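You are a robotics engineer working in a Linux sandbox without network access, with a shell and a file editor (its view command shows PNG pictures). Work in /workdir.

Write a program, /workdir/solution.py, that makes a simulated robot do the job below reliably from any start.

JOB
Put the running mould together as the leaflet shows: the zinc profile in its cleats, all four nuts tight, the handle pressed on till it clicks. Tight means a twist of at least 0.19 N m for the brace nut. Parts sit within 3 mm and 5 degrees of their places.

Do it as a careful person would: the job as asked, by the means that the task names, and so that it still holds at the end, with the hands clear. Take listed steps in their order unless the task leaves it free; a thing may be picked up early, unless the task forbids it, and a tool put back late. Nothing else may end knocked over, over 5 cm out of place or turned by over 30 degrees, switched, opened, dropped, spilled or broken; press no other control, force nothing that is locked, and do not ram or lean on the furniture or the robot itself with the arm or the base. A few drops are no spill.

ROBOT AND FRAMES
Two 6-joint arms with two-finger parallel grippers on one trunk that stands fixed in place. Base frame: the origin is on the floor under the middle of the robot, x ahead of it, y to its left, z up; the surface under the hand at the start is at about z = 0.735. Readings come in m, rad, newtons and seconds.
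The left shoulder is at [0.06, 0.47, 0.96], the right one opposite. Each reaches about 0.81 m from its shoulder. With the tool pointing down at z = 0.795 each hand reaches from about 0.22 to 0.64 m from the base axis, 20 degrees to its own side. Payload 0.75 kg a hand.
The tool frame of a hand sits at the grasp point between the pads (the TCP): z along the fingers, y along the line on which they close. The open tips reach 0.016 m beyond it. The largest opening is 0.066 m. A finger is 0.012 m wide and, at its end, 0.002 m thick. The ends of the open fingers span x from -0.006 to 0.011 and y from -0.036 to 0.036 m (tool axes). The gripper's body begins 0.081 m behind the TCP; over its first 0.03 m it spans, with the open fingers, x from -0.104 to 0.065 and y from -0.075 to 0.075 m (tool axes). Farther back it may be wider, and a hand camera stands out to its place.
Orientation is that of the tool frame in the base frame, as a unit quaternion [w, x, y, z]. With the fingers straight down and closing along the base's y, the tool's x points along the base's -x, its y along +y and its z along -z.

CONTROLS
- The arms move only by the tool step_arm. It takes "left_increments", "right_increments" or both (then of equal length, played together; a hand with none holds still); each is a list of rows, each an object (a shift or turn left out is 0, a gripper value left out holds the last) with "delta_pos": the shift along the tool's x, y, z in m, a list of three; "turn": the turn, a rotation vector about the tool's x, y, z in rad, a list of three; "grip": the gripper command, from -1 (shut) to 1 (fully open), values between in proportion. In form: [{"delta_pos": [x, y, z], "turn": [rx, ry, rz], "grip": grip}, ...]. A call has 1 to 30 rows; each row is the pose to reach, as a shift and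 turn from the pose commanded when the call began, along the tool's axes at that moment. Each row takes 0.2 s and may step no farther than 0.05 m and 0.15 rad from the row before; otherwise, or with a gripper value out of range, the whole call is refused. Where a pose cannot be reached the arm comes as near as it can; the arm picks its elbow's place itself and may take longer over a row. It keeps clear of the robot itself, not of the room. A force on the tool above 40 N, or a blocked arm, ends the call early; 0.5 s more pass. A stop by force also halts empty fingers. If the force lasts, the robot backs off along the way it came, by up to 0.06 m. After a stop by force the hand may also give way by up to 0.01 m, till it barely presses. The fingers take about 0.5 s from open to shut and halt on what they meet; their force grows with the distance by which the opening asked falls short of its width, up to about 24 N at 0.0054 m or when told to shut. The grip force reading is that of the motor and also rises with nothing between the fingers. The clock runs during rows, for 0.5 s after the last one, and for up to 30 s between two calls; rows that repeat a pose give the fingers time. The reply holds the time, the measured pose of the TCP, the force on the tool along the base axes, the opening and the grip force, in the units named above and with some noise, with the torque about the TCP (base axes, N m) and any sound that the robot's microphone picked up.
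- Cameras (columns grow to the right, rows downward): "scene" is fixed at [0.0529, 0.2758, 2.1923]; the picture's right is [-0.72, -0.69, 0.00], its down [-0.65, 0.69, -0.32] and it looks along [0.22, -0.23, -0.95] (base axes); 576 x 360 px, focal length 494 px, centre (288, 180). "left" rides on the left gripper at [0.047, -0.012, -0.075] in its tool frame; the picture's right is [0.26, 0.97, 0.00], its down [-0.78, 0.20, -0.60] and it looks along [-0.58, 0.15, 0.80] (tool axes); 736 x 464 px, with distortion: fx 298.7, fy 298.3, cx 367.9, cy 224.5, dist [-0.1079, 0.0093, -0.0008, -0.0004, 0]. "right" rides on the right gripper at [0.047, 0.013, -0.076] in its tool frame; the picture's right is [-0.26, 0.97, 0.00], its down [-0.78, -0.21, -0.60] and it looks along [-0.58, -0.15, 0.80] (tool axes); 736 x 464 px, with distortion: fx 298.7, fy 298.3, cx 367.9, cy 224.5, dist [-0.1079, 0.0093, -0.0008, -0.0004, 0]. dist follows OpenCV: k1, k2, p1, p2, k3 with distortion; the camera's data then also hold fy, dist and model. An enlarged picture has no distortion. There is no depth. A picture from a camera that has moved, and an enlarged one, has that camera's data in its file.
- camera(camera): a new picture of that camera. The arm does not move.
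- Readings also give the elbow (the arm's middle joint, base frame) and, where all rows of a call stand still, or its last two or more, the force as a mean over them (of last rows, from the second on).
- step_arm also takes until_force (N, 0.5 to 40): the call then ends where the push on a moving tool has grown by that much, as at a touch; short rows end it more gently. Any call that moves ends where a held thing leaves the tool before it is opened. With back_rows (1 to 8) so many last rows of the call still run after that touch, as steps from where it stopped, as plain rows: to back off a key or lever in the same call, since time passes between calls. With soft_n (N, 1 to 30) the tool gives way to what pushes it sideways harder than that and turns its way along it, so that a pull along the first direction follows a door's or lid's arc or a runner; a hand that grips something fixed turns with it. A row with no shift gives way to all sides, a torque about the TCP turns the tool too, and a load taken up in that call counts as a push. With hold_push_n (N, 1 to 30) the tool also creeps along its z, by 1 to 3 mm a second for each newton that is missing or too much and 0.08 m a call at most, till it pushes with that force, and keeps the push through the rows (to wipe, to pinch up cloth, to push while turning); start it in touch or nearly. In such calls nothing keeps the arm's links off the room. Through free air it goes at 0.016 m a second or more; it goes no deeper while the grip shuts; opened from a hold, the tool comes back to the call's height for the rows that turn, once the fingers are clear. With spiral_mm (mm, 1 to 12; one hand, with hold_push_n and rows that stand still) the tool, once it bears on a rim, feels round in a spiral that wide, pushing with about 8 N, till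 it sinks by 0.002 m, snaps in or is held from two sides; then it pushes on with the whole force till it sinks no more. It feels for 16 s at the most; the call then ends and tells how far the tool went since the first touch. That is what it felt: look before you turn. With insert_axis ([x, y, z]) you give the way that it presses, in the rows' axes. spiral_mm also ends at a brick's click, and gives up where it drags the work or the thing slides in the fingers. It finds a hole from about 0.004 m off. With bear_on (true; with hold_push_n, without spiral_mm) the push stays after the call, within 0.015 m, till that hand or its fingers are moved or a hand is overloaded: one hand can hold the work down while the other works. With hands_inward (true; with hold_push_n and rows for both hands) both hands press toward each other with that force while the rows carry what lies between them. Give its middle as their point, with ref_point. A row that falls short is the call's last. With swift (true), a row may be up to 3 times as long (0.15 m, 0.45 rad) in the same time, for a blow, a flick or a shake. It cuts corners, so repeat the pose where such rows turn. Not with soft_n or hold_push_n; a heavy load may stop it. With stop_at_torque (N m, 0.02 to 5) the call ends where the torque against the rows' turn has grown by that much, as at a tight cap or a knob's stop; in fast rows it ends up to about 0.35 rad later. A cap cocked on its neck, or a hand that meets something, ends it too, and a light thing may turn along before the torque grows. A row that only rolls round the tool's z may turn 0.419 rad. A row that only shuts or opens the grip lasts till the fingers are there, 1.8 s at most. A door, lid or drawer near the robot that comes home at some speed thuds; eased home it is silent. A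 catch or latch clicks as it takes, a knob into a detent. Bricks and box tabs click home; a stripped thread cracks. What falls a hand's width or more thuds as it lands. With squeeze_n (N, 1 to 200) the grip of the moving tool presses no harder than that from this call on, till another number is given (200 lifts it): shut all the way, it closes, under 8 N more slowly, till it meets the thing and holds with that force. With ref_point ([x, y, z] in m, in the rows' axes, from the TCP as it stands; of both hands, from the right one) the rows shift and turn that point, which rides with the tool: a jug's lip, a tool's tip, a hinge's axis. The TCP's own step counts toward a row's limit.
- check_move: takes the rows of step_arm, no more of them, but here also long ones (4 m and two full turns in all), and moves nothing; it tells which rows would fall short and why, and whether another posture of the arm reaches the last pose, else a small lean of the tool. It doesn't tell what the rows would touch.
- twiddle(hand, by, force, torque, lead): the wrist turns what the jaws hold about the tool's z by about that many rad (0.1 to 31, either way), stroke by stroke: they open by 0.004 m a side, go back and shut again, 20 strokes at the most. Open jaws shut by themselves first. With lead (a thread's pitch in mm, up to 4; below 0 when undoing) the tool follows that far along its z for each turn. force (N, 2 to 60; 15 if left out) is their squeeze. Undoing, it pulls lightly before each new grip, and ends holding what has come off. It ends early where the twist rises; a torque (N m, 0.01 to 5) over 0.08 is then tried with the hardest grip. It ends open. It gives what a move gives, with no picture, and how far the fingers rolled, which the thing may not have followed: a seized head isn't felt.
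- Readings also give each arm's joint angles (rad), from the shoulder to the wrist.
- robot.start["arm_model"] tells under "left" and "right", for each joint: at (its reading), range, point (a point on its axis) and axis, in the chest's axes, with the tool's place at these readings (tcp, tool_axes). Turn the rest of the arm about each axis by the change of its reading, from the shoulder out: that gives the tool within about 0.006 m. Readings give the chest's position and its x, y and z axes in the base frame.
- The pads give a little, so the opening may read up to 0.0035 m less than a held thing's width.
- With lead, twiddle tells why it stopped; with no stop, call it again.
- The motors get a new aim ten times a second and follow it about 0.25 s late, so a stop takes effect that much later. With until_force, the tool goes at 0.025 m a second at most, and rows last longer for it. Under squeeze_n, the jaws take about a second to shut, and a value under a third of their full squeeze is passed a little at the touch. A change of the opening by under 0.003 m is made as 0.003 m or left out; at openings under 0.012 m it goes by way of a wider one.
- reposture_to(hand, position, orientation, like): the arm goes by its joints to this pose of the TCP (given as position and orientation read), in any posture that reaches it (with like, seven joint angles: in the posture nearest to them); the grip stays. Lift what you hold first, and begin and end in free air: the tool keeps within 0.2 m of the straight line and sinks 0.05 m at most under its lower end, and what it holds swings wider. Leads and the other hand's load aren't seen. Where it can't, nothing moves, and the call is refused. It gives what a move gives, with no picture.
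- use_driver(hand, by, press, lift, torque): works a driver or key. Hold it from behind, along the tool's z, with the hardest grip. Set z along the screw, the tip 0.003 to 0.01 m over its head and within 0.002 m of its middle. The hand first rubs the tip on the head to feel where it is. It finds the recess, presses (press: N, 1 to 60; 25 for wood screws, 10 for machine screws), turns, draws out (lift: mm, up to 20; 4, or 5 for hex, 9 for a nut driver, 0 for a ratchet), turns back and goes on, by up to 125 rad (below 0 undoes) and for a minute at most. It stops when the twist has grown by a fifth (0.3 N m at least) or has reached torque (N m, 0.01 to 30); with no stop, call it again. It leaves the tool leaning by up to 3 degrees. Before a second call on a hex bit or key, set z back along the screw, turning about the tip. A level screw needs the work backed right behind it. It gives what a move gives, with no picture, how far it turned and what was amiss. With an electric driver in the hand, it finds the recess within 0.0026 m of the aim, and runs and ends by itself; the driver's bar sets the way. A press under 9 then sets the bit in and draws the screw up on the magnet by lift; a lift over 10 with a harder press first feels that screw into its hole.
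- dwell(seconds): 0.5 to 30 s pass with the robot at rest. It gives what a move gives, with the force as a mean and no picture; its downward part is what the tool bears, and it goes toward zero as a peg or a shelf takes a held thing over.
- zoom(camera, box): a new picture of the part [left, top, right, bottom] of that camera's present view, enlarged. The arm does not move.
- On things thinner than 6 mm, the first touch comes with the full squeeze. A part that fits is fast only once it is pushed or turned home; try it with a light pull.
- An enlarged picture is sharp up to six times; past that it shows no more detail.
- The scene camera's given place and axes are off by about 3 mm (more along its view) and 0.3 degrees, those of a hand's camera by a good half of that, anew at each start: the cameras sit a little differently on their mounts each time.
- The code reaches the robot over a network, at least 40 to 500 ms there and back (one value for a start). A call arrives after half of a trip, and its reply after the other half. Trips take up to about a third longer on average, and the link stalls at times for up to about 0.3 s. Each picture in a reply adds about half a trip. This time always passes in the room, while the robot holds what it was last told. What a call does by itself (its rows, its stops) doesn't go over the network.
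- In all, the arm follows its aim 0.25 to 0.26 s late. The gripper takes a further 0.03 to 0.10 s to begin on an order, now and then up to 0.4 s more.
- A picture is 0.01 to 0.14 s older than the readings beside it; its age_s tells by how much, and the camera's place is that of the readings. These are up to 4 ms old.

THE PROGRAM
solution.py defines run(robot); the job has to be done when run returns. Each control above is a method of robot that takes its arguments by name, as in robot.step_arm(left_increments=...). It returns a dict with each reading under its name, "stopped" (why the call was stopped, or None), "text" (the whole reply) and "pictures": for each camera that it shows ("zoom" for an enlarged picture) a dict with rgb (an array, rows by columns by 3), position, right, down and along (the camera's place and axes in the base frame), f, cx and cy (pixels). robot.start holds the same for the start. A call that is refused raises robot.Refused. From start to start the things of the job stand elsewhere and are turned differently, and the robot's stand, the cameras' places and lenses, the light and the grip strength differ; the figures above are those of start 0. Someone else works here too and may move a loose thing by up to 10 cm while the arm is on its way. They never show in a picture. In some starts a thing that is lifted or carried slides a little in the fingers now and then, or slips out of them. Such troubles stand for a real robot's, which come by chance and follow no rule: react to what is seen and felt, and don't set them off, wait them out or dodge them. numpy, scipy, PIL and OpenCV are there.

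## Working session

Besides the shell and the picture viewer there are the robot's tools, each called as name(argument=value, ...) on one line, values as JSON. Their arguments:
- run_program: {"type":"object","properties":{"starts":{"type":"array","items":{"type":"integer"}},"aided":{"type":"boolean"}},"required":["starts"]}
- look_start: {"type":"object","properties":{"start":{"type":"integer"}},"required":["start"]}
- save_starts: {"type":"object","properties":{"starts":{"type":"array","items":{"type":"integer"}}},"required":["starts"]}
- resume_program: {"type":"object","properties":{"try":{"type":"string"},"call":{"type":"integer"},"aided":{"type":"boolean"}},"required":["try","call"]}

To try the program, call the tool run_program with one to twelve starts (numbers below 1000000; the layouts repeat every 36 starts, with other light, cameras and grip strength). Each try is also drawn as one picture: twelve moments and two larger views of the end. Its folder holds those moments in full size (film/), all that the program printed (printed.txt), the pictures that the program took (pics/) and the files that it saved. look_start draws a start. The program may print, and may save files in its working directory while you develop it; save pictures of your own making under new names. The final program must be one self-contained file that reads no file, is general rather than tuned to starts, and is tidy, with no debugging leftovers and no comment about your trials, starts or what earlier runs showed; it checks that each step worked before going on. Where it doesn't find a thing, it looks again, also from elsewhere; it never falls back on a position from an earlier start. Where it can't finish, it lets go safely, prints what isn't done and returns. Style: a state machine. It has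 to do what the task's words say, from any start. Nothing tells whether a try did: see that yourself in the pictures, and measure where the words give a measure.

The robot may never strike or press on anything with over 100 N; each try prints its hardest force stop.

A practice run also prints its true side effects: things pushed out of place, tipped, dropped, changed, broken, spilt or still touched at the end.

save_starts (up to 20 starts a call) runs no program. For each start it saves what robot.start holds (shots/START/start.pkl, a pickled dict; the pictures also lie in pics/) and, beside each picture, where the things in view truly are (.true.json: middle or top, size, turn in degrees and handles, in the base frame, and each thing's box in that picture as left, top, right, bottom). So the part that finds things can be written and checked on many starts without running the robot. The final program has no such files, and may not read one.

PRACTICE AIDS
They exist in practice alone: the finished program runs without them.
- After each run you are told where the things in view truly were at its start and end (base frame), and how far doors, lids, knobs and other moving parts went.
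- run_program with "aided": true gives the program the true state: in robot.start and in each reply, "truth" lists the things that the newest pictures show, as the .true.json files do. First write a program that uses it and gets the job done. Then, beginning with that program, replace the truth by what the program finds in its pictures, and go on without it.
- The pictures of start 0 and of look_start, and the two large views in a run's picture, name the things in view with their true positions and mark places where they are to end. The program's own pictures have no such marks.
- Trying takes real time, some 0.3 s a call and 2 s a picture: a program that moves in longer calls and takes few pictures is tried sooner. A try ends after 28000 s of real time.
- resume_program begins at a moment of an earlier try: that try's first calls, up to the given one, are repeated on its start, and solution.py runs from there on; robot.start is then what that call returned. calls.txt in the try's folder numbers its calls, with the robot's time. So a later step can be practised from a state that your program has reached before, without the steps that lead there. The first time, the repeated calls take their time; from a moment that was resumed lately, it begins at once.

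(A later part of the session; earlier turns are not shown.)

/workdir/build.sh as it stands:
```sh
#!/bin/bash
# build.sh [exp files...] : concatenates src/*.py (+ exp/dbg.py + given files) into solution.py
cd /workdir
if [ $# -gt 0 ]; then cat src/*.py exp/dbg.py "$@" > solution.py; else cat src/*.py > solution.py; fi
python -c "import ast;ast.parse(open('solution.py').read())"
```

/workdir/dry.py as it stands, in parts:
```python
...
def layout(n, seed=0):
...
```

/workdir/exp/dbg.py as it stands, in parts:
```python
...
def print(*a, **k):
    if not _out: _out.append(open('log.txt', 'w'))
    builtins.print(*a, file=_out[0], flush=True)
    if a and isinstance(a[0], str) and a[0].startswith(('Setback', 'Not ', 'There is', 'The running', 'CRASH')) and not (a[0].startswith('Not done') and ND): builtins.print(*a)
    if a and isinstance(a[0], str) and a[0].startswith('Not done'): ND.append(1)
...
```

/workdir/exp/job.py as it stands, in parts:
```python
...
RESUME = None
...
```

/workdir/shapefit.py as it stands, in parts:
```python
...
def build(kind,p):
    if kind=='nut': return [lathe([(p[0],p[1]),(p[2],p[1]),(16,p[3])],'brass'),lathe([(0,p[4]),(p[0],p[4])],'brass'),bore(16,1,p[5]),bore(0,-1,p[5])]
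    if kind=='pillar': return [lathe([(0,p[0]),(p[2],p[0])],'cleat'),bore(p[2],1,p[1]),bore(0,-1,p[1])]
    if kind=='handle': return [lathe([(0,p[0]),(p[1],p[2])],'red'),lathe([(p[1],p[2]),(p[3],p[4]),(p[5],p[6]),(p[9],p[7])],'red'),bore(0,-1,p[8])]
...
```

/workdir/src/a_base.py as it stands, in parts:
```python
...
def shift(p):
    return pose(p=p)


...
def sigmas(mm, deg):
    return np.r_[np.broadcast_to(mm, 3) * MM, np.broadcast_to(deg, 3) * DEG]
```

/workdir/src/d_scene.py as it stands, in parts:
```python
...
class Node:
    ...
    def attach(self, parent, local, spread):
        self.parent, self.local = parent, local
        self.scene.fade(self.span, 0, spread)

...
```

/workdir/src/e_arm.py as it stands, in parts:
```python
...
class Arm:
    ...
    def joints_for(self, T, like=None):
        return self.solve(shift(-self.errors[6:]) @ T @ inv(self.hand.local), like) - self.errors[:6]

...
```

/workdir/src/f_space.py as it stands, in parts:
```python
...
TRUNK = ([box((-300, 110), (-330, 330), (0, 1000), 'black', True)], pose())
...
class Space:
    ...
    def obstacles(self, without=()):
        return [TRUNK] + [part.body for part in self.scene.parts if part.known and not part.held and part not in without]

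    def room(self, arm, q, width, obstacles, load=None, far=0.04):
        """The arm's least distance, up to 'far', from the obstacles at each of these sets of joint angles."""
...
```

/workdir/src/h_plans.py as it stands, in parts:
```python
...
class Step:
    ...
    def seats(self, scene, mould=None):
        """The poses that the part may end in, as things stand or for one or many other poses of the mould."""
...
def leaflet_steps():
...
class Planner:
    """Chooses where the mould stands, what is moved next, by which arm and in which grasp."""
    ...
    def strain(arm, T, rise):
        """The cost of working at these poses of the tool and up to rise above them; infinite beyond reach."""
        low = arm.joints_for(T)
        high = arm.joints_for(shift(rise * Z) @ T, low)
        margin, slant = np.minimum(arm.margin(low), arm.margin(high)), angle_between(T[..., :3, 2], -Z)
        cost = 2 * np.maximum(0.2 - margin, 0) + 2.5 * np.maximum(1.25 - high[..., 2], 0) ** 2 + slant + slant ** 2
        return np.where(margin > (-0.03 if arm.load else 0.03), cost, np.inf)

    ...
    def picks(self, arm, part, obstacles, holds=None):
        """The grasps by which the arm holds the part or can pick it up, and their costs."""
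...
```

```bash
cd /workdir && grep -v "^      pic" runs/025_start0/log.txt | grep -v "^   line_up\|^   enter\|^   lower\|^   approach" | cut -c1-200 | sed -n 1,175p
```

```text
== survey call 0 t 0 cpu 1
    board [399.1 -43.4 748.7] tilt 0
    leaflet [721.9 -83.2 867. ] tilt 0
    slipper [394.6  26.9 797.1] tilt 0
    stock [ 482.4 -364.8  797. ] tilt 0
    zinc [ 402.7 -338.9  794.9] tilt 2
    long brace [496.6 256.2 757.2] tilt 0
    short brace [436.5 256.6 757.2] tilt 0
    pillar [567.1 149.4 774.4] tilt 0
    pillar [287.8 264.2 774.7] tilt 0
    nut [437.5 387.6 752.5] tilt 0
    nut [337.9 400.7 752.2] tilt 0
    nut [ 488.4 -205.1  752.2] tilt 0
    nut [ 225.9 -482.5  752.2] tilt 0
    handle [ 354.8 -354.3  757.3] tilt 80
== choose call 87 t 183 cpu 26
   PLAN ferry slipper by left cost 0.9 from [394.6  26.9 744.3] tilt 0 to [330.1  87.2 744.2] slants 7 7 w 66.0
== pick call 87 t 183 cpu 29
   PLAN ferry slipper by left cost 0.2 from [393.1  30.3 782.5] tilt 1 to [330.1  87.2 744.2] slants 9 8 w 49.8
== set_down call 100 t 206 cpu 30
== choose call 111 t 221 cpu 30
   PLAN fit stock by right cost 0.3 from [ 486.9 -294.8  744.2] tilt 0 to [330.   86.9 744.2] slants 0 0 w 66.0
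== pick call 111 t 221 cpu 32
   PLAN fit stock by right cost 0.2 from [ 486.  -295.4  786. ] tilt 1 to [330.1  87.  744.3] slants 0 1 w 17.7
== fit call 125 t 247 cpu 33
== check call 157 t 288 cpu 36
   rest True [0.1 0.1 0.1 0.2 0.1 0.1] turn [-0.  -0.   0.1]
== tick call 159 t 288 cpu 36
Done: the stock in the slipper's groove
== choose call 159 t 288 cpu 36
   PLAN fit zinc by right cost 0.2 from [ 400.9 -338.9  744.1] tilt 2 to [320.4 -14.2 766.6] slants 2 0 w 30.6
== pick call 159 t 288 cpu 37
   PLAN fit zinc by right cost 0.0 from [ 402.4 -338.7  788.3] tilt 3 to [320.3 -14.2 766.6] slants 3 1 w 1.2
== fit call 171 t 311 cpu 38
== check call 242 t 383 cpu 47
   rest True [-0.2  0.3  0.8 -0.1  0.3  0.2] turn [0.3 0.1 0.1]
== tick call 244 t 383 cpu 48
Done: the zinc profile in its cleats
== choose call 244 t 383 cpu 48
   PLAN fit pillar by left cost 0.2 from [287.8 263.6 744.4] tilt 0 to [432.9  87.1 768.2] slants 0 0 w 62.7
== pick call 244 t 383 cpu 49
   PLAN fit pillar by left cost 0.1 from [289.5 263.7 792.8] tilt 0 to [432.8  87.1 768.1] slants 0 0 w 19.5
== fit call 255 t 405 cpu 50
== check call 297 t 457 cpu 57
   rest True [-0.3  0.6  0.2] turn [-0.2  0.1  0.1]
== tick call 299 t 457 cpu 58
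Done: a pillar on the far stud
== choose call 299 t 457 cpu 58
   PLAN fit pillar by left cost 0.8 from [567.3 149.  744.3] tilt 0 to [232.1  89.3 768.7] slants 15 15 w 32.7
== pick call 299 t 457 cpu 59
   PLAN fit pillar by left cost 0.3 from [565.4 146.5 785.5] tilt 1 to [232.2  89.  768.7] slants 14 15 w 19.5
== fit call 312 t 480 cpu 60
== check call 351 t 526 cpu 65
   rest True [0.6 0.3 0.1] turn [ 0.   0.  -0.2]
== tick call 353 t 526 cpu 66
Done: a pillar on the near stud
== choose call 353 t 526 cpu 66
   PLAN fit long brace by left cost 0.0 from [497.3 256.  752.4] tilt 0 to [283.8   9.8 829. ] slants 0 0 w 32.7
== pick call 353 t 526 cpu 67
   PLAN fit long brace by left cost 0.0 from [497.7 257.2 796. ] tilt 0 to [283.7   9.7 829. ] slants 0 0 w 21.6
== fit call 367 t 556 cpu 68
== check call 400 t 601 cpu 75
   rest True [ 0.7 -1.1 -0.1  1.1 -0.9  0.5] turn [-0.   0.3 -0.1]
== tick call 402 t 601 cpu 76
Done: the long brace on its studs
== choose call 402 t 601 cpu 76
   PLAN fit short brace by left cost 0.1 from [437.2 256.5 752.5] tilt 0 to [382.7  37.1 829. ] slants 0 0 w 34.5
== pick call 402 t 601 cpu 76
   PLAN fit short brace by left cost 0.1 from [436.3 257.2 798.7] tilt 0 to [382.7  37.1 829. ] slants 0 0 w 21.6
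== fit call 412 t 624 cpu 77
== check call 443 t 667 cpu 85
   rest True [-0.  -0.4 -0.1 -0.1 -0.3 -0.4] turn [-0.1  0.1  0. ]
== tick call 445 t 667 cpu 86
Done: the short brace on its studs
== choose call 445 t 667 cpu 86
   PLAN fit nut by left cost 0.2 from [338.7 400.4 744.5] tilt 0 to [432.8  87.2 845.2] slants 0 0 w 34.5
== pick call 445 t 667 cpu 88
   PLAN fit nut by left cost 0.1 from [341.  401.7 792.6] tilt 2 to [432.8  87.2 845.2] slants 0 2 w 24.3
== fit call 457 t 692 cpu 89
== check call 487 t 729 cpu 94
   rest True [1.5 0.4 6.9] turn [-0.3  0.5  0.2]
== tighten call 489 t 729 cpu 95
   nut 495 [ 0.3 -0.4  6.6] slipper [331.   88.8 744.5] -0.3
   nut 506 [ 0.5 -0.3  5.7] slipper [330.8  88.8 744.4] -0.3
   nut 517 [ 0.5 -0.2  4.9] slipper [330.7  88.1 744.3] -0.6
   nut 531 [ 0.6 -0.2  4.1] slipper [330.7  88.1 744.3] -1.0
   nut 543 [ 0.8 -0.2  3.1] slipper [331.1  88.5 744.2] -0.9
   nut 554 [ 1.1 -0.3  2.3] slipper [331.3  88.9 744.1] -0.8
   nut 568 [ 1.3 -0.5  1.3] slipper [331.6  89.6 744. ] -0.2
   snug False firm 0.00 w 25.8 4 5 11 3 4 3 1 3 4 3 5 7 3 9 5 7 9 1 3 5 0 4 -1 6 2 3
   nut 601 [ 1.3 -0.6  0.4] slipper [331.4  89.6 744. ] -0.1
   snug True firm 0.30 w 24.3 3 5 7 3 9 5 7 9 1 3 5 0 4 -1 6 2 3 3 0 7 2 6 9 2 1 11 22 24 28 28 33 33
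   [626] NEWPLACE stock [324.  27. 797.] -92.0 0
   [626] NEWPLACE zinc profile [317.  -3. 800.] -92.0 0
   [626] NEWPLACE pillar [231. 102. 798.] 79.0 0
   [626] NEWPLACE long brace [279.  20. 834.] 120.0 0
   nut 627 [ 1.  -0.5 -0.2] slipper [331.1  94.5 744.1] -3.3
== tick call 627 t 946 cpu 102
Done: a tight nut on the far stud
== choose call 627 t 946 cpu 102
   PLAN fit nut by left cost 0.2 from [438.3 387.5 744.6] tilt 1 to [230.3 100.8 843.6] slants 1 0 w 37.2
== pick call 627 t 946 cpu 105
   at 633 check_lying:1715 < close_on:1728 < pick:1741 < pick:2134
Setback in pick: the nut is not where it was
== recover call 633 t 961 cpu 107
== choose call 636 t 969 cpu 107
== search call 636 t 969 cpu 107
    board [399.6 -43.6 748.7] tilt 0
    leaflet [720.4 -83.  869.3] tilt 0
    slipper [330.6  94.4 797.1] tilt 1
    stock [323.4  24.4 798.1] tilt 0
    zinc [314.7  -5.1 801. ] tilt 0
    long brace [276.8  17.1 834. ] tilt 1
    short brace [377.2  41.  834.5] tilt 1
    pillar [231.2  99.9 797.5] tilt 0
    pillar [430.3  89.9 799.1] tilt 1
    nut [358.8 342.6 752.2] tilt 0
    nut [431.1  88.9 847.3] tilt 1
    nut [ 488.9 -204.3  752.2] tilt 0
    nut [ 228.2 -480.6  751.6] tilt 0
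    handle [ 354.6 -354.1  757.5] tilt 81
== choose call 648 t 992 cpu 108
   PLAN fit nut by left cost 0.1 from [358.8 342.6 744.2] tilt 0 to [230.4  99.9 844.1] slants 0 0 w 58.2
== pick call 648 t 992 cpu 111
   PLAN fit nut by left cost 0.1 from [359.9 340.4 793.6] tilt 3 to [230.4  99.9 844. ] slants 0 3 w 26.1
== fit call 658 t 1012 cpu 111
== check call 690 t 1056 cpu 115
   rest True [-0.1 -0.1  6.3] turn [-0.5 -0.5 -0. ]
== tighten call 692 t 1056 cpu 116
   nut 699 [-0.2 -1.   6.4] slipper [331.8  94.  744.5] -3.2
   nut 711 [ 0.1 -1.1  5.7] slipper [331.7  94.  744.5] -3.0
   nut 719 [ 0.  -1.2  4.9] slipper [331.4  94.  744.4] -2.9
   [728] NEWPLACE short brace [375.  45. 834.] 43.0 0
   nut 729 [-0.1 -1.2  4. ] slipper [329.1  94.7 744.4] -3.0
   nut 742 [-0.3 -1.2  3.3] slipper [328.4  95.6 744.3] -3.2
   nut 751 [-0.3 -1.1  2.4] slipper [327.5  96.5 744.3] -3.2
   nut 765 [-0.1 -1.4  1.6] slipper [326.8  96.7 744.3] -3.5
   snug False firm 0.00 w 26.1 9 8 6 7 7 10 3 9 4 3 1 0 0 3 3 5 3 7 3 7 2 8 8 8 3 9 8
   [803] NEWPLACE zinc profile [309.   1. 800.] -92.0 0
   [803] NEWPLACE pillar [423.  95. 798.] 95.0 0
   [803] NEWPLACE brace nut [424.  95. 847.] -49.0 0
   nut 804 [-0.4 -1.2  0.7] slipper [325.9  97.3 744.2] -3.9
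   snug True firm 0.42 w 24.9 0 0 3 3 5 3 7 3 7 2 8 8 8 3 9 8 4 11 10 10 7 4 6 4 19 22 26 27 28 33 32 33
   nut 831 [-0.5 -0.9  0.7] slipper [328.1  95.4 744. ] -5.2
== tick call 831 t 1281 cpu 123
Done: a tight nut on the near stud
== choose call 831 t 1281 cpu 123
   PLAN fit nut by right cost 0.2 from [ 489.  -204.4  744.2] tilt 0 to [320.4  -4.7 844.5] slants 0 0 w 27.3
== pick call 831 t 1281 cpu 124
   PLAN fit nut by right cost 0.1 from [ 488.6 -205.2  786.3] tilt 1 to [320.3  -4.7 844.5] slants 1 0 w 25.8
== fit call 845 t 1307 cpu 125
== check call 872 t 1341 cpu 131
   [873] NEWPLACE stock [316.  28. 797.] -95.0 0
   rest True [-0.4  0.1  6.3] turn [0.4 0.6 0.2]
== tighten call 874 t 1341 cpu 132
   nut 881 [-0.2 -0.   6.1] slipper [327.5  94.9 743.6] -5.3
   nut 897 [-0.1  0.1  5.8] slipper [326.7  93.9 743.8] -6.0
   [909] NEWPLACE pillar [424.  85. 798.] 91.0 0
   [909] NEWPLACE brace nut [425.  84. 847.] -52.0 0
   nut 910 [-0.3  0.1  4.4] slipper [326.6  92.5 743.8] -6.9
   nut 921 [-0.7 -0.1  3. ] slipper [326.3  91.8 743.9] -7.4
   nut 933 [-0.7 -0.   2. ] slipper [326.3  90.8 743.9] -7.9
   nut 947 [-0.3 -0.2  2.5] slipper [327.2  89.9 743.9] -8.3
   [960] NEWPLACE pillar [424.  75. 798.] 89.0 0
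   [960] NEWPLACE brace nut [425.  75. 847.] -54.0 0
   nut 961 [-0.1 -0.2  1.7] slipper [326.9  88.1 743.8] -9.7
   snug False firm 0.00 w 24.3 3 2 7 5 3 4 5 3 3 0 7 5 9 5 1 6 3 7 7 3 8 1 8 10 6 5
   nut 999 [0.  0.2 0.5] slipper [327.1  87.7 743.8] -9.5
   snug True firm 0.42 w 24.3 5 1 6 3 7 7 3 8 1 8 10 6 5 4 6 3 5 3 0 7 1 7 19 27 15 21 16 6 6 31 35 39
   [1025] NEWPLACE pillar [238. 117. 798.] 65.0 0
   [1025] NEWPLACE pillar [429.  63. 799.] 82.0 0
   [1025] NEWPLACE brace nut [429.  63. 847.] -61.0 0
   [1025] NEWPLACE brace nut [237. 117. 847.] -111.0 0
   nut 1026 [-0.   1.   0.9] slipper [335.   88.2 743.8] -16.2
== tick call 1026 t 1579 cpu 142
```

View /workdir/runs/025_start0/film.png

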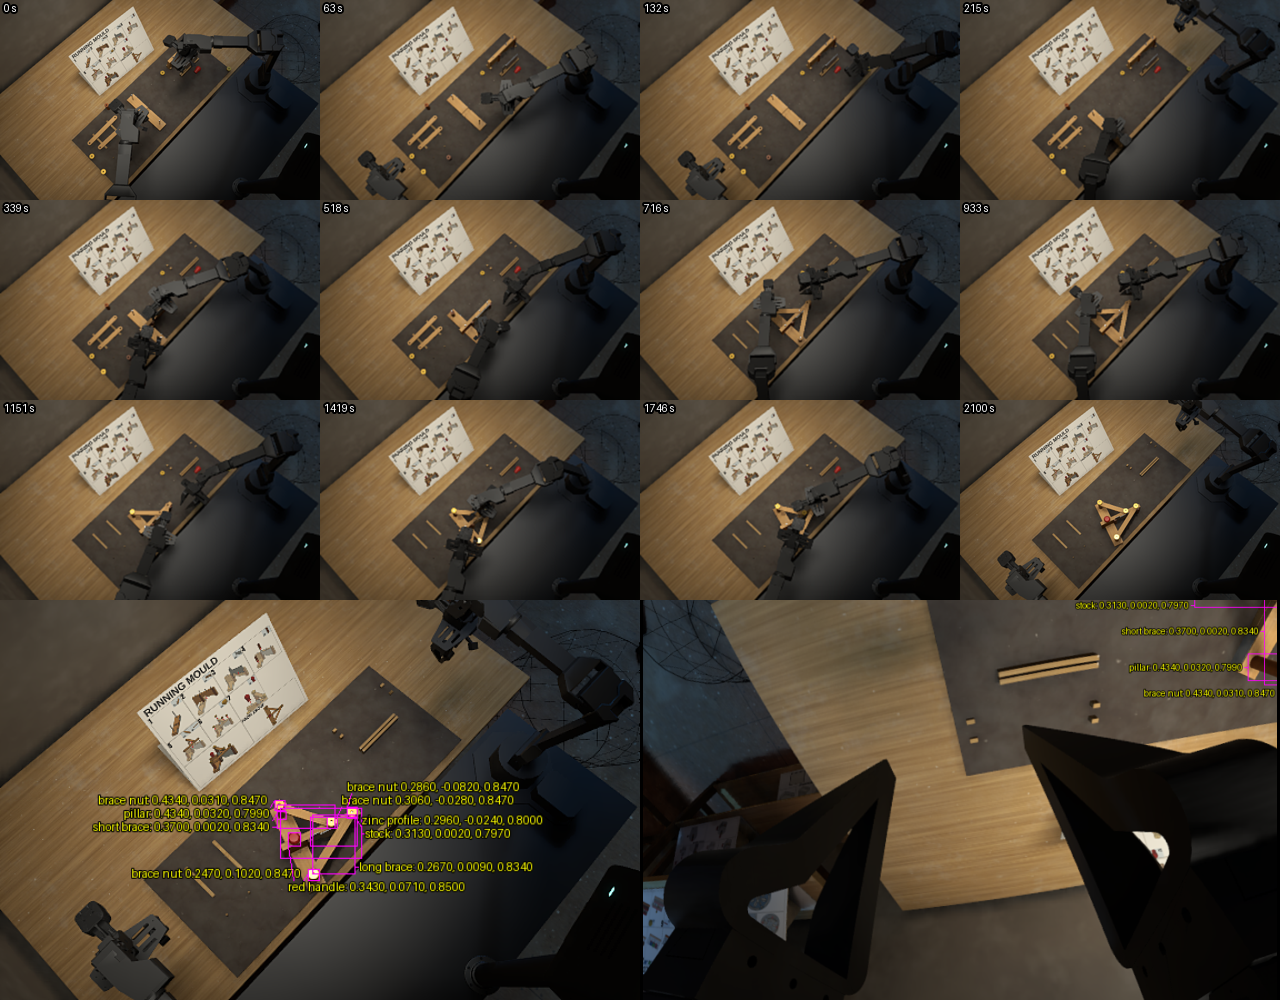

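```bash
cd /workdir && grep -v "^      pic" runs/025_start0/log.txt | awk '/call 1026/{f=1} f' | cut -c1-200 | sed -n 12,100p; cat d1.txt d2.txt | sort -n | awk 'NR>4'
```

```text
   enter    1062 [ 0.2 -0.3 13.6] turn [ 0.2 -0.3 -0.4] q3 1.40 f [ 4.7  9.4 -1.6]
   enter    1065 [-0.2 -0.2 12.9] turn [ 0.3 -0.4 -0.4] q3 1.40 f [ 4.3  7.1 -1.4]
   enter    1068 [ 0.2  0.4 12.2] turn [ 0.5 -0.5 -0.4] q3 1.40 f [ 5.6  7.5 -0.9]
   enter    1071 [-0.5 -0.2 10.7] turn [ 0.7 -0.6 -0.3] q3 1.41 f [ 5.7  8.1 -0.7]
   enter    1074 [-0.7  0.2  6.4] turn [ 0.2  1.8 -0.2] q3 1.41 f [-5.3 -7.2  0. ]
== check call 1076 t 1652 cpu 154
   rest True [0.1 0.3 6.4] turn [ 0.3 -0.   0. ]
== tighten call 1078 t 1652 cpu 155
   nut 1084 [0.  0.1 6.3] slipper [334.5  85.9 744.1] -16.2
   nut 1097 [0.3 0.4 6. ] slipper [333.8  84.9 744.1] -16.0
   [1110] NEWPLACE slipper [332.  85. 797.] -106.0 0
   nut 1111 [0.8 0.5 5.6] slipper [333.1  82.5 744.1] -16.5
   nut 1119 [0.8 0.5 4.9] slipper [332.8  80.9 744. ] -16.4
   [1131] NEWPLACE pillar [236. 109. 798.] 65.0 0
   [1131] NEWPLACE pillar [427.  54. 799.] 82.0 0
   [1131] NEWPLACE brace nut [427.  54. 847.] -61.0 0
   [1131] NEWPLACE brace nut [235. 109. 847.] -111.0 0
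   nut 1132 [0.8 0.4 3.8] slipper [331.8  78.1 743.9] -16.4
   nut 1146 [0.7 0.4 3. ] slipper [331.1  76.4 743.9] -16.5
   nut 1156 [0.8 0.3 2.1] slipper [330.7  74.8 743.8] -16.8
   [1164] NEWPLACE slipper [330.  75. 797.] -106.0 0
   nut 1165 [0.9 0.2 1.3] slipper [330.   72.5 743.7] -16.5
   snug True firm 0.30 w 24.3 5 4 4 3 6 1 9 3 4 14 8 27 23 31 37 36
   [1186] NEWPLACE pillar [244. 105. 799.] 61.0 0
   [1186] NEWPLACE pillar [430.  37. 799.] 78.0 0
   [1186] NEWPLACE short brace [366.   7. 834.] 26.0 0
   [1186] NEWPLACE brace nut [431.  36. 847.] -65.0 0
   [1186] NEWPLACE brace nut [243. 105. 847.] -116.0 0
   [1186] NEWPLACE slipper [337.  71. 797.] -110.0 0
   nut 1187 [0.4 0.2 0.3] slipper [337.2  68.1 744. ] -20.3
== tick call 1187 t 1836 cpu 165
Done: a tight nut on the end stud
== choose call 1187 t 1836 cpu 165
   PLAN fit handle by right cost 2.5 from [ 354.2 -333.3  754.3] tilt 81 to [339.1  72.  833.1] slants 36 45 w 37.5
== pick call 1187 t 1836 cpu 165
   PLAN fit handle by right cost 1.4 from [ 355.3 -333.5  798.5] tilt 81 to [339.1  71.9 833.1] slants 36 45 w 29.7
== fit call 1201 t 1862 cpu 166
   approach 1207 [ 2.  -3.  35.1] turn [-0.2  0.7 -0.5] q3 1.37 f [0.4 1.2 2.6]
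   line_up  1210 [ 2.2 -1.4 16.1] turn [-0.2  0.5 -0.5] q3 1.38 f [1.  2.3 3.3]
   line_up  1218 [-0.  -0.6 15. ] turn [-0.4  0.3 -0.1] q3 1.38 f [ 2.8  7.8 -3.6]
   enter    1221 [-0.8  0.3 13.7] turn [ 0.4  0.5 -0.3] q3 1.39 f [ 2.3 11.2 -3.5]
   enter    1224 [-0.   0.1 14.2] turn [ 0.5  0.6 -0.3] q3 1.39 f [ 1.7  5.8 -1.6]
   enter    1227 [ 0.2  0.  14.7] turn [ 0.6  0.7 -0.6] q3 1.39 f [ 1.   5.5 -2.5]
   enter    1230 [ 0.3  0.2 15.3] turn [ 0.6  0.6 -0.5] q3 1.39 f [ 2.1  5.1 -2.7]
   enter    1233 [ 0.8  0.9 16. ] turn [ 0.8  0.5 -0.2] q3 1.40 f [ 2.3 10.7 -2. ]
   enter    1236 [ 1.1  0.7 15.9] turn [ 1.1  0.2 -0.5] q3 1.40 f [ 3.3  7.9 -2.1]
   enter    1239 [-0.2 -0.4 14.7] turn [0.5 0.2 0.2] q3 1.41 f [ 1.8  8.3 -2.2]
   enter    1242 [ 0.2 -1.1 11.2] turn [ 0.5 -0.  -0. ] q3 1.41 f [-0.4  0.   2.5]
   enter    1245 [-0.1  0.4  9.5] turn [ 0.7 -0.5  0. ] q3 1.41 f [0.2 1.  3.3]
   enter    1248 [-0.4 -0.4  5.7] turn [ 0.3 -0.2  0.1] q3 1.41 f [-2.3 -7.  -0.3]
== check call 1250 t 1922 cpu 177
   rest True [-0.1  0.1  1.9] turn [0.4 0.1 0.4]
== press call 1252 t 1922 cpu 179
   [1263] SOUND ['heard: snap']
   pressed, click False
   rest True [-0.1 -0.2  1.3] turn [-0.5 -0.  -0.1]
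   at 1269 press:2211
Setback in press: the handle is not pressed home
== recover call 1269 t 1960 cpu 181
== check call 1270 t 1963 cpu 181
   rest True [-0.2 -0.2  1.5] turn [-0.4 -0.  -0.1]
== press call 1272 t 1963 cpu 183
   pressed, click False
   rest True [-0.1 -0.4  1. ] turn [-0.3 -0.1 -0.1]
   at 1288 press:2211
Setback in press: the handle is not pressed home
== recover call 1288 t 1997 cpu 185
== check call 1288 t 1997 cpu 185
   rest True [-0.1 -0.1  1.3] turn [-0.2 -0.1  0.3]
== press call 1290 t 1997 cpu 187
   pressed, click False
   rest True [-0.2 -0.4  1.3] turn [-0.5 -0.1  0.5]
   at 1309 press:2211
Setback in press: the handle is not pressed home
== recover call 1309 t 2037 cpu 190
== check call 1309 t 2037 cpu 190
   rest True [-0.2 -0.4  1.4] turn [-0.4 -0.2  0.4]
== press call 1311 t 2037 cpu 191
   pressed, click False
   [1327] NEWPLACE stock [313.   2. 797.] -110.0 0
   [1327] NEWPLACE brace nut [306. -28. 847.] 167.0 0
   rest True [-0.1 -0.2  0.9] turn [-0.3 -0.1  0.3]
== tick call 1328 t 2075 cpu 194
Done: the handle pressed on its peg
== choose call 1328 t 2075 cpu 194
== inspect call 1328 t 2075 cpu 194
The running mould is together.
END call 1337 t 2099 cpu 196
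6 [0.35, 0.01] 330s [sli:l0.8>280,80] sto:r0.0 zin:r0.1 pil:l0.0 [pil:l0.0>490,440] [pil:l0.0>510,400] [pil:l0.0>510,440] [pil:l0.0>510,340] [SLIDE sto:l0.0>125] [SLIDE sto:l0.0>170] [SLIDE sto:l0.0>200] [SLIDE sto:l0.0>35] [han:r2.4>467,-160] [SLIDE sto:l0.0>5] [SLIDE sto:l0.0>-25] [nut:r1.2>450,-80] [SLIDE sto:r0.0>-55] [SLIDE sto:r0.0>-85] [SLIDE sto:l0.5>125] [SLIDE sto:l0.0>170] [SLIDE sto:l0.0>200] [SLIDE sto:l0.0>80] [SLIDE sto:l0.0>35] [SLIDE sto:l0.0>5] [SLIDE sto:l0.0>-25] [SLIDE sto:r0.0>-55] [SLIDE sto:l0.1>125] [SLIDE sto:l0.0>170] [SLIDE sto:l0.0>200] [SLIDE sto:l0.0>80] [SLIDE sto:l0.0>35] [SLIDE sto:l0.0>5] [SLIDE sto:l0.0>-25] [SLIDE sto:r0.0>-85] [SLIDE sto:l0.5>125] [SLIDE sto:l0.0>170] [SLIDE sto:l0.0>200] [SLIDE sto:l0.0>80] [SLIDE sto:l0.0>35] [SLIDE sto:l0.0>5]
7 [0.45, -0.04] 25s [pil:l0.2>510,390] [nut:l0.7>590,390] [sli:l1.2>380,105] sto:r0.7 zin:r0.5 pil:l0.4 pil:l0.0 lon:l0.0 sho:l0.3 nut:l0.4/0.3 nut:l0.2/0.0 nut:r0.6/0.5 nut:r0.2/0.0 [han:r5.3>308,-468] han:r1.9/0.0
8 [0.4, -0.04] 419s [sli:l0.9>330,90] sto:r0.3 zin:r0.2 pil:l0.1 [nut:l0.8>560,390] [SLIDE sto:l0.0>135] [SLIDE sto:l0.0>60] [SLIDE sto:l0.0>15] [SLIDE sto:l0.0>-15] [nut:r2.0>500,-410] [nut:r2.0>480,-330] [SLIDE sto:r0.2>-45] [SLIDE sto:r0.0>-75] [SLIDE sto:l0.6>135] [han:r4.4>518,-13] [SLIDE sto:l0.9>-105] [SLIDE sto:r0.0>-135] [SLIDE sto:l1.4>135] [SLIDE sto:l0.0>105] [SLIDE sto:l0.0>60] [SLIDE sto:l0.0>15] [SLIDE sto:l0.0>-15] [SLIDE sto:r0.2>-45] [SLIDE sto:r0.0>-105] [SLIDE sto:l1.0>135] [SLIDE sto:l0.0>105] [SLIDE sto:l0.0>60] [SLIDE sto:l0.0>15] [SLIDE sto:l0.0>-15] [SLIDE sto:r0.2>-45] [SLIDE sto:r0.0>-75] [SLIDE sto:r0.0>-135] [SLIDE sto:l1.4>135] [SLIDE sto:l0.0>105] [SLIDE sto:l0.0>60] [SLIDE sto:l0.0>15] [SLIDE sto:l0.0>-15] [SLIDE sto:r0.2>-45] [SLIDE sto:r0.0>-75]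 [SLIDE sto:r0.0>-105]
9 [0.45, -0.04] 26s [sli:l1.2>380,90] sto:r0.6 zin:r0.4 pil:l0.5 pil:l0.9 lon:l0.1 sho:l0.5 nut:l0.6/0.5 nut:l0.4/0.0 nut:r0.5/0.4 nut:r0.2/0.0 han:r3.0/0.0
10 [0.4, -0.09] 24s [pil:l0.0>560,340] [sli:l1.5>330,85] sto:r0.2 zin:r0.2 pil:l0.1 pil:l0.0 lon:l0.0 sho:l0.1 nut:l0.2/0.1 nut:l0.1/0.0 nut:r0.2/0.0 nut:r0.1/0.0 han:r2.4/0.0
12 [0.5, 0.06] 26s [pil:l0.0>340,470] [han:r8.4>337,-151] [nut:l0.5>340,410] [sli:l0.9>430,55] sto:r0.9 zin:r0.5 [SLIDE sto:l0.1>250] pil:l0.0 pil:l0.0 lon:l0.1 sho:l0.0 nut:l0.2/0.0 nut:l0.1/0.0 nut:r3.7/0.0 nut:r2.4/0.0 han:l2.2/0.0
13 [0.5, 0.06] 33s [han:r8.4>338,-167] [nut:l0.5>360,490] [sli:l1.1>430,25] sto:r0.7 zin:r0.2 [SLIDE sto:l0.3>250] pil:l1.0 pil:l1.1 lon:l0.1 sho:l0.0 nut:l0.2/0.0 nut:l0.1/0.0 [nut:r0.6>340,-10] nut:l0.3/0.0 nut:r2.4/0.0 han:l2.6/0.0
14 [0.4, 0.06] 46s [nut:r1.4>420,-350] [nut:l0.5>560,430] [sli:l0.8>330,85] sto:r0.2 zin:r0.2 pil:l0.1 pil:l0.0 lon:l0.0 sho:l0.1 nut:l0.2/0.1 nut:l0.1/0.0 nut:r0.2/0.0 nut:l1.1/0.0 han:r2.4/0.0
15 [0.45, 0.11] 32s [sli:l0.8>380,45] sto:r0.3 zin:r0.2 [han:r3.4>291,-103] [SLIDE sto:l0.0>240] pil:l0.0 pil:l0.1 lon:l0.0 sho:l0.0 nut:l0.1/0.0 nut:l0.2/0.0 nut:r2.8/0.0 nut:r1.7/0.0 han:l1.0/0.0
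16 [0.4, -0.09] 23s [nut:l0.7>560,340] [sli:l1.5>330,70] sto:r0.1 zin:r0.2 pil:l0.2 pil:l0.0 lon:l0.0 sho:l0.2 nut:l0.3/0.2 nut:l0.4/0.0 nut:r0.2/0.0 nut:r1.6/0.0 han:r2.6/0.0
17 [0.4, 0.01] 25s [sli:l0.8>330,80] sto:r0.2 zin:r0.2 pil:l0.2 pil:l0.0 lon:l0.0 sho:l0.1 nut:l0.2/0.1 nut:l0.3/0.0 nut:r0.2/0.0 nut:r0.1/0.0 han:r2.4/0.0
18 [0.45, -0.09] 26s [pil:l0.2>310,280] [nut:l0.7>510,340] [sli:r1.5>380,10] sto:r0.0 zin:r0.1 [SLIDE sto:l0.1>100] pil:l0.4 pil:r1.1 lon:l0.1 sho:l0.3 nut:l0.5/0.4 nut:r1.2/0.0 nut:l1.8/0.6 nut:r3.7/0.0 han:r2.5/0.0
19 [0.4, 0.01] 25s [sli:l0.8>330,95] sto:r0.3 zin:r0.2 pil:l0.1 pil:r0.8 lon:l0.0 sho:l0.0 nut:l0.2/0.0 nut:l0.2/0.0 nut:r0.2/0.1 nut:r0.3/0.0 han:r2.4/0.0
20 [0.4, 0.11] 31s [han:r4.6>241,-63] [nut:l0.9>560,380] [sli:l0.8>330,90] sto:r0.3 zin:r0.2 pil:l0.1 pil:l0.1 lon:l0.0 sho:l0.1 nut:l0.2/0.1 nut:l0.1/0.0 nut:r0.2/0.1 nut:l1.1/0.0 han:l0.3/0.0
21 [0.5, 0.01] 28s [nut:l0.7>380,400] [nut:r2.7>340,-140] [sli:l1.4>430,20] sto:r0.4 zin:r0.2 [SLIDE sto:l0.3>200] pil:l0.2 pil:l0.0 lon:l0.2 sho:l0.0 nut:l0.3/0.1 nut:l1.4/0.0 nut:l2.3/0.0 nut:r1.6/0.5 han:r4.4/0.0
22 [0.5, -0.04] 26s [pil:l0.3>560,390] [nut:l1.3>500,370] [nut:l0.9>440,370] [sli:l3.2>430,0] sto:r0.2 zin:r0.2 [SLIDE sto:l0.5>135] pil:l0.7 pil:l0.0 lon:l0.5 sho:l0.6 nut:l0.7/1.0 nut:l0.1/0.0 nut:r1.5/0.7 nut:r1.2/1.3 han:r2.8/0.0
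23 [0.4, 0.11] 32s [han:l2.8>343,260] [sli:l0.8>330,90] sto:r0.3 zin:r0.2 pil:l0.1 pil:l0.0 lon:l0.0 sho:l0.1 nut:l0.2/0.1 nut:l0.2/0.0 nut:r0.2/0.1 nut:r0.7/0.0 han:l0.0/0.0
24 [0.35, 0.01] 349s [sli:l0.8>280,80] sto:r0.0 zin:r0.1 pil:l0.0 [pil:l0.0>510,440] [pil:l0.0>510,400] [pil:l0.0>510,440] [pil:l0.0>510,400] [SLIDE sto:l0.0>110] [nut:l0.2>510,340] [nut:l0.3>510,280] [SLIDE sto:l0.0>140] [SLIDE sto:l0.0>170] [SLIDE sto:l0.0>200] [han:r2.6>489,-357] [SLIDE sto:l0.0>35] [SLIDE sto:l0.0>5] [SLIDE sto:l0.0>-25] [SLIDE sto:r0.0>-55] [SLIDE sto:r0.0>-85] [SLIDE sto:l0.5>140] [SLIDE sto:l0.0>170] [SLIDE sto:l0.0>200] [SLIDE sto:l0.0>110] [SLIDE sto:l0.0>80] [SLIDE sto:l0.0>35] [SLIDE sto:l0.0>5] [SLIDE sto:l0.0>-25] [SLIDE sto:r0.0>-55] [SLIDE sto:l0.1>140] [SLIDE sto:l0.0>170] [SLIDE sto:l0.0>200] [SLIDE sto:l0.0>110] [SLIDE sto:l0.0>80] [SLIDE sto:l0.0>35] [SLIDE sto:l0.0>5] [SLIDE sto:l0.0>-25] [SLIDE sto:r0.0>-85] [SLIDE sto:l0.5>140] [SLIDE sto:l0.0>170]
25 [0.5, -0.04] 18s [pil:r2.6>340,-150] [sli:l3.2>430,0] sto:r0.2 zin:r0.2 [SLIDE sto:l0.5>150] pil:l0.5 pil:l2.2 lon:l0.4 sho:l0.3 nut:l0.6/0.6 nut:l1.7/0.0 nut:r1.7/0.4 [SLIDE sto:l0.0>75] nut:r0.2/0.1 han:r2.6/0.1
26 [0.45, -0.09] 19s [nut:l3.3>510,340] [sli:r1.5>380,10] sto:r0.0 zin:r0.1 [SLIDE sto:l0.1>100] pil:l0.4 pil:l0.0 lon:l0.1 sho:l0.4 nut:l0.5/0.4 nut:l0.1/0.0 nut:r0.6/0.6 nut:r0.2/0.0 han:r2.5/0.0
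27 [0.4, -0.09] 19s [pil:l0.0>560,340] [nut:r1.1>380,-220] [sli:l1.5>330,85] sto:r0.2 zin:r0.2 pil:l0.1 pil:l0.0 lon:l0.0 sho:l0.1 nut:l0.2/0.1 nut:r0.7/0.0 nut:r0.2/0.0 nut:r0.2/0.0 han:r2.5/0.0
28 [0.4, 0.11] 652s [sli:l0.8>330,135] sto:r0.7 zin:r0.5 pil:l0.0 [SLIDE sto:l0.0>210] [SLIDE sto:l0.0>240] [SLIDE sto:l0.0>270] [SLIDE sto:l0.0>180] [nut:l0.3>560,440] [SLIDE sto:l0.0>300] [han:r3.7>242,-43] [SLIDE sto:l0.0>105] [han:l0.1>560,540] [SLIDE sto:l0.0>75] [nut:r1.0>480,-220] [SLIDE sto:l0.0>45] [SLIDE sto:l0.0>15] [SLIDE sto:l0.0>210] [SLIDE sto:l0.0>240] [SLIDE sto:l0.0>270] [SLIDE sto:l0.0>300] [SLIDE sto:l0.0>135] [SLIDE sto:l0.0>180] [SLIDE sto:l0.0>105] [SLIDE sto:l0.0>75] [SLIDE sto:l0.0>45] [SLIDE sto:l0.0>210] [SLIDE sto:l0.0>240] [SLIDE sto:l0.0>270] [SLIDE sto:l0.0>300] [SLIDE sto:l0.0>135] [SLIDE sto:l0.0>180] [SLIDE sto:l0.0>105] [SLIDE sto:l0.0>75] [SLIDE sto:l0.0>15] [SLIDE sto:l0.0>210] [SLIDE sto:l0.0>240] [SLIDE sto:l0.0>270] [SLIDE sto:l0.0>300] [SLIDE sto:l0.0>135]
29 [0.5, 0.01] 25s [pil:l0.1>340,420] [pil:l0.1>400,440] [nut:r2.8>340,-140] [sli:l1.4>430,20] sto:r0.4 zin:r0.2 [SLIDE sto:l0.3>200] pil:l0.2 pil:l0.0 lon:l0.2 sho:l0.0 nut:l0.3/0.1 nut:l0.4/0.0 nut:l2.3/0.0 nut:r1.6/0.5 han:r4.3/0.0
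30 [0.4, -0.04] 16s [sli:l0.9>330,120] sto:r0.6 zin:r0.4 pil:l0.1 pil:r1.2 lon:l0.0 sho:l0.0 nut:l0.1/0.0 nut:l0.5/0.0 nut:r0.5/0.0 nut:r0.1/0.0 han:r2.4/0.0
31 [0.5, 0.01] 23s [pil:l0.1>340,400] [pil:l0.2>380,440] [nut:l1.7>463,441] [nut:l0.3>540,440] [sli:l1.1>430,80] sto:r1.0 zin:r0.7 [SLIDE sto:l0.0>200] pil:l0.2 pil:l0.0 lon:l0.2 sho:l0.0 nut:l0.3/0.1 nut:l0.1/0.0 nut:r2.6/0.0 nut:r1.6/0.5 han:r4.7/0.0
32 [0.45, -0.04] 15s [pil:l0.4>510,390] [sli:l1.1>380,105] sto:r0.7 zin:r0.5 pil:l0.4 pil:l3.1 lon:l0.0 sho:l0.3 nut:l0.4/0.3 nut:l0.1/0.0 nut:r0.6/0.5 nut:r5.8/0.0 han:r2.4/0.0
34 [0.35, 0.01] 301s [sli:l0.8>280,80] sto:r0.0 zin:r0.1 pil:l0.0 [pil:l0.0>510,440] [pil:l0.0>510,400] [pil:l0.0>510,440] [pil:l0.0>510,400] [SLIDE sto:l0.0>125] [SLIDE sto:l0.0>170] [SLIDE sto:l0.0>200] [han:r2.6>368,-417] [SLIDE sto:l0.0>35] [SLIDE sto:l0.0>5] [SLIDE sto:l0.0>-25] [SLIDE sto:r0.0>-55] [SLIDE sto:r0.0>-85] [SLIDE sto:l0.5>125] [SLIDE sto:l0.0>170] [SLIDE sto:l0.0>200] [SLIDE sto:l0.0>80] [SLIDE sto:l0.0>35] [SLIDE sto:l0.0>5] [SLIDE sto:l0.0>-25] [SLIDE sto:r0.0>-55] [SLIDE sto:l0.1>125] [SLIDE sto:l0.0>170] [SLIDE sto:l0.0>200] [SLIDE sto:l0.0>80] [SLIDE sto:l0.0>35] [SLIDE sto:l0.0>5] [SLIDE sto:l0.0>-25] [SLIDE sto:r0.0>-85] [SLIDE sto:l0.5>125] [SLIDE sto:l0.0>170] [SLIDE sto:l0.0>200] [SLIDE sto:l0.0>80] [SLIDE sto:l0.0>35] [SLIDE sto:l0.0>5] [SLIDE sto:l0.0>-25]
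35 [0.5, -0.04] 49s [pil:l0.3>540,390] [nut:l1.1>480,370] [nut:r2.5>340,-150] [sli:l3.1>430,0] sto:r0.2 zin:r0.2 [SLIDE sto:l0.5>150] pil:l0.5 pil:l0.0 lon:l0.4 sho:l0.3 nut:l0.6/0.6 nut:r2.5/0.0 nut:r1.7/0.4 [SLIDE sto:l0.0>75] [SLIDE sto:l0.0>105] [SLIDE sto:l0.1>45] [han:r2.5>342,-473] [SLIDE sto:l1.6>-75] [SLIDE sto:r0.3>-135] [SLIDE sto:r0.0>-105] [SLIDE sto:r0.6>-45] [SLIDE sto:l1.1>135] [SLIDE sto:l0.4>15] [SLIDE sto:l0.8>-15] [SLIDE sto:l0.7>75] [SLIDE sto:l0.0>105] [SLIDE sto:l0.1>45] [SLIDE sto:l1.6>-75] [SLIDE sto:r0.3>-135] [SLIDE sto:r0.0>-105] [SLIDE sto:r0.6>-45] [SLIDE sto:l1.1>135] [SLIDE sto:l0.4>15] [SLIDE sto:l0.4>75] [SLIDE sto:l0.0>105] [SLIDE sto:l0.1>45] [SLIDE sto:l1.6>-75] [SLIDE sto:r0.3>-135] [SLIDE sto:r0.0>-105]
```

```bash
cd /workdir
cat > t2.py <<'E'
from dry import *
scene,rig,space,eyes,b=layout(6); pl=Planner(rig,scene,space,eyes); steps=leaflet_steps()
eyes.lay(pl.slipper,shift((.28,.08,.744)),sigmas(.1,.1))
for s in steps[:3]:
    p=next(p for p in scene.parts if p.name==s.part and p.step is None); p.step=s; p.attach(None,s.seats(scene)[0],sigmas(.1,.1))
p=next(p for p in scene.parts if p.name=='pillar' and p.step is None)
arm=rig.left; G,c=pl.picks(arm,p,space.obstacles()); print(len(G))
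T=steps[3].seats(scene)@G[0]; q=arm.joints_for(T); np.set_printoptions(precision=2)
print(np.c_[q,pl.strain(arm,T,.09),space.room(arm,q,.032,space.obstacles([p]))*1000,space.room(arm,q,.032,[TRUNK])*1000][::2])
E
python t2.py
```

```text
400
[[  1.27   0.4    1.85  -0.     0.89   2.84    inf -10.   -10.  ]
 [  1.27   0.4    1.85   0.     0.89  -2.92    inf -21.2  -21.2 ]
 [  1.28   0.41   1.85   0.     0.89  -2.39   0.   -43.23 -43.23]
 [  1.28   0.41   1.84   0.     0.89  -1.86   0.   -41.5  -41.5 ]
 [  1.28   0.41   1.84   0.     0.89  -1.34   0.   -43.23 -43.23]
 [  1.28   0.42   1.83   0.     0.89  -0.82   0.   -21.2  -21.2 ]
 [  1.27   0.42   1.83   0.     0.89  -0.3    0.   -10.   -10.  ]
 [  1.27   0.42   1.83  -0.     0.89   0.22   0.   -18.7  -18.7 ]
 [  1.27   0.42   1.83  -0.     0.89   0.74   0.   -22.12 -22.12]
 [  1.27   0.41   1.84  -0.     0.89   1.27   0.   -12.5  -12.5 ]
 [  1.27   0.41   1.84  -0.     0.89   1.79   0.   -22.12 -22.12]
 [  1.27   0.41   1.85  -0.     0.89   2.31   0.   -18.7  -18.7 ]]
```

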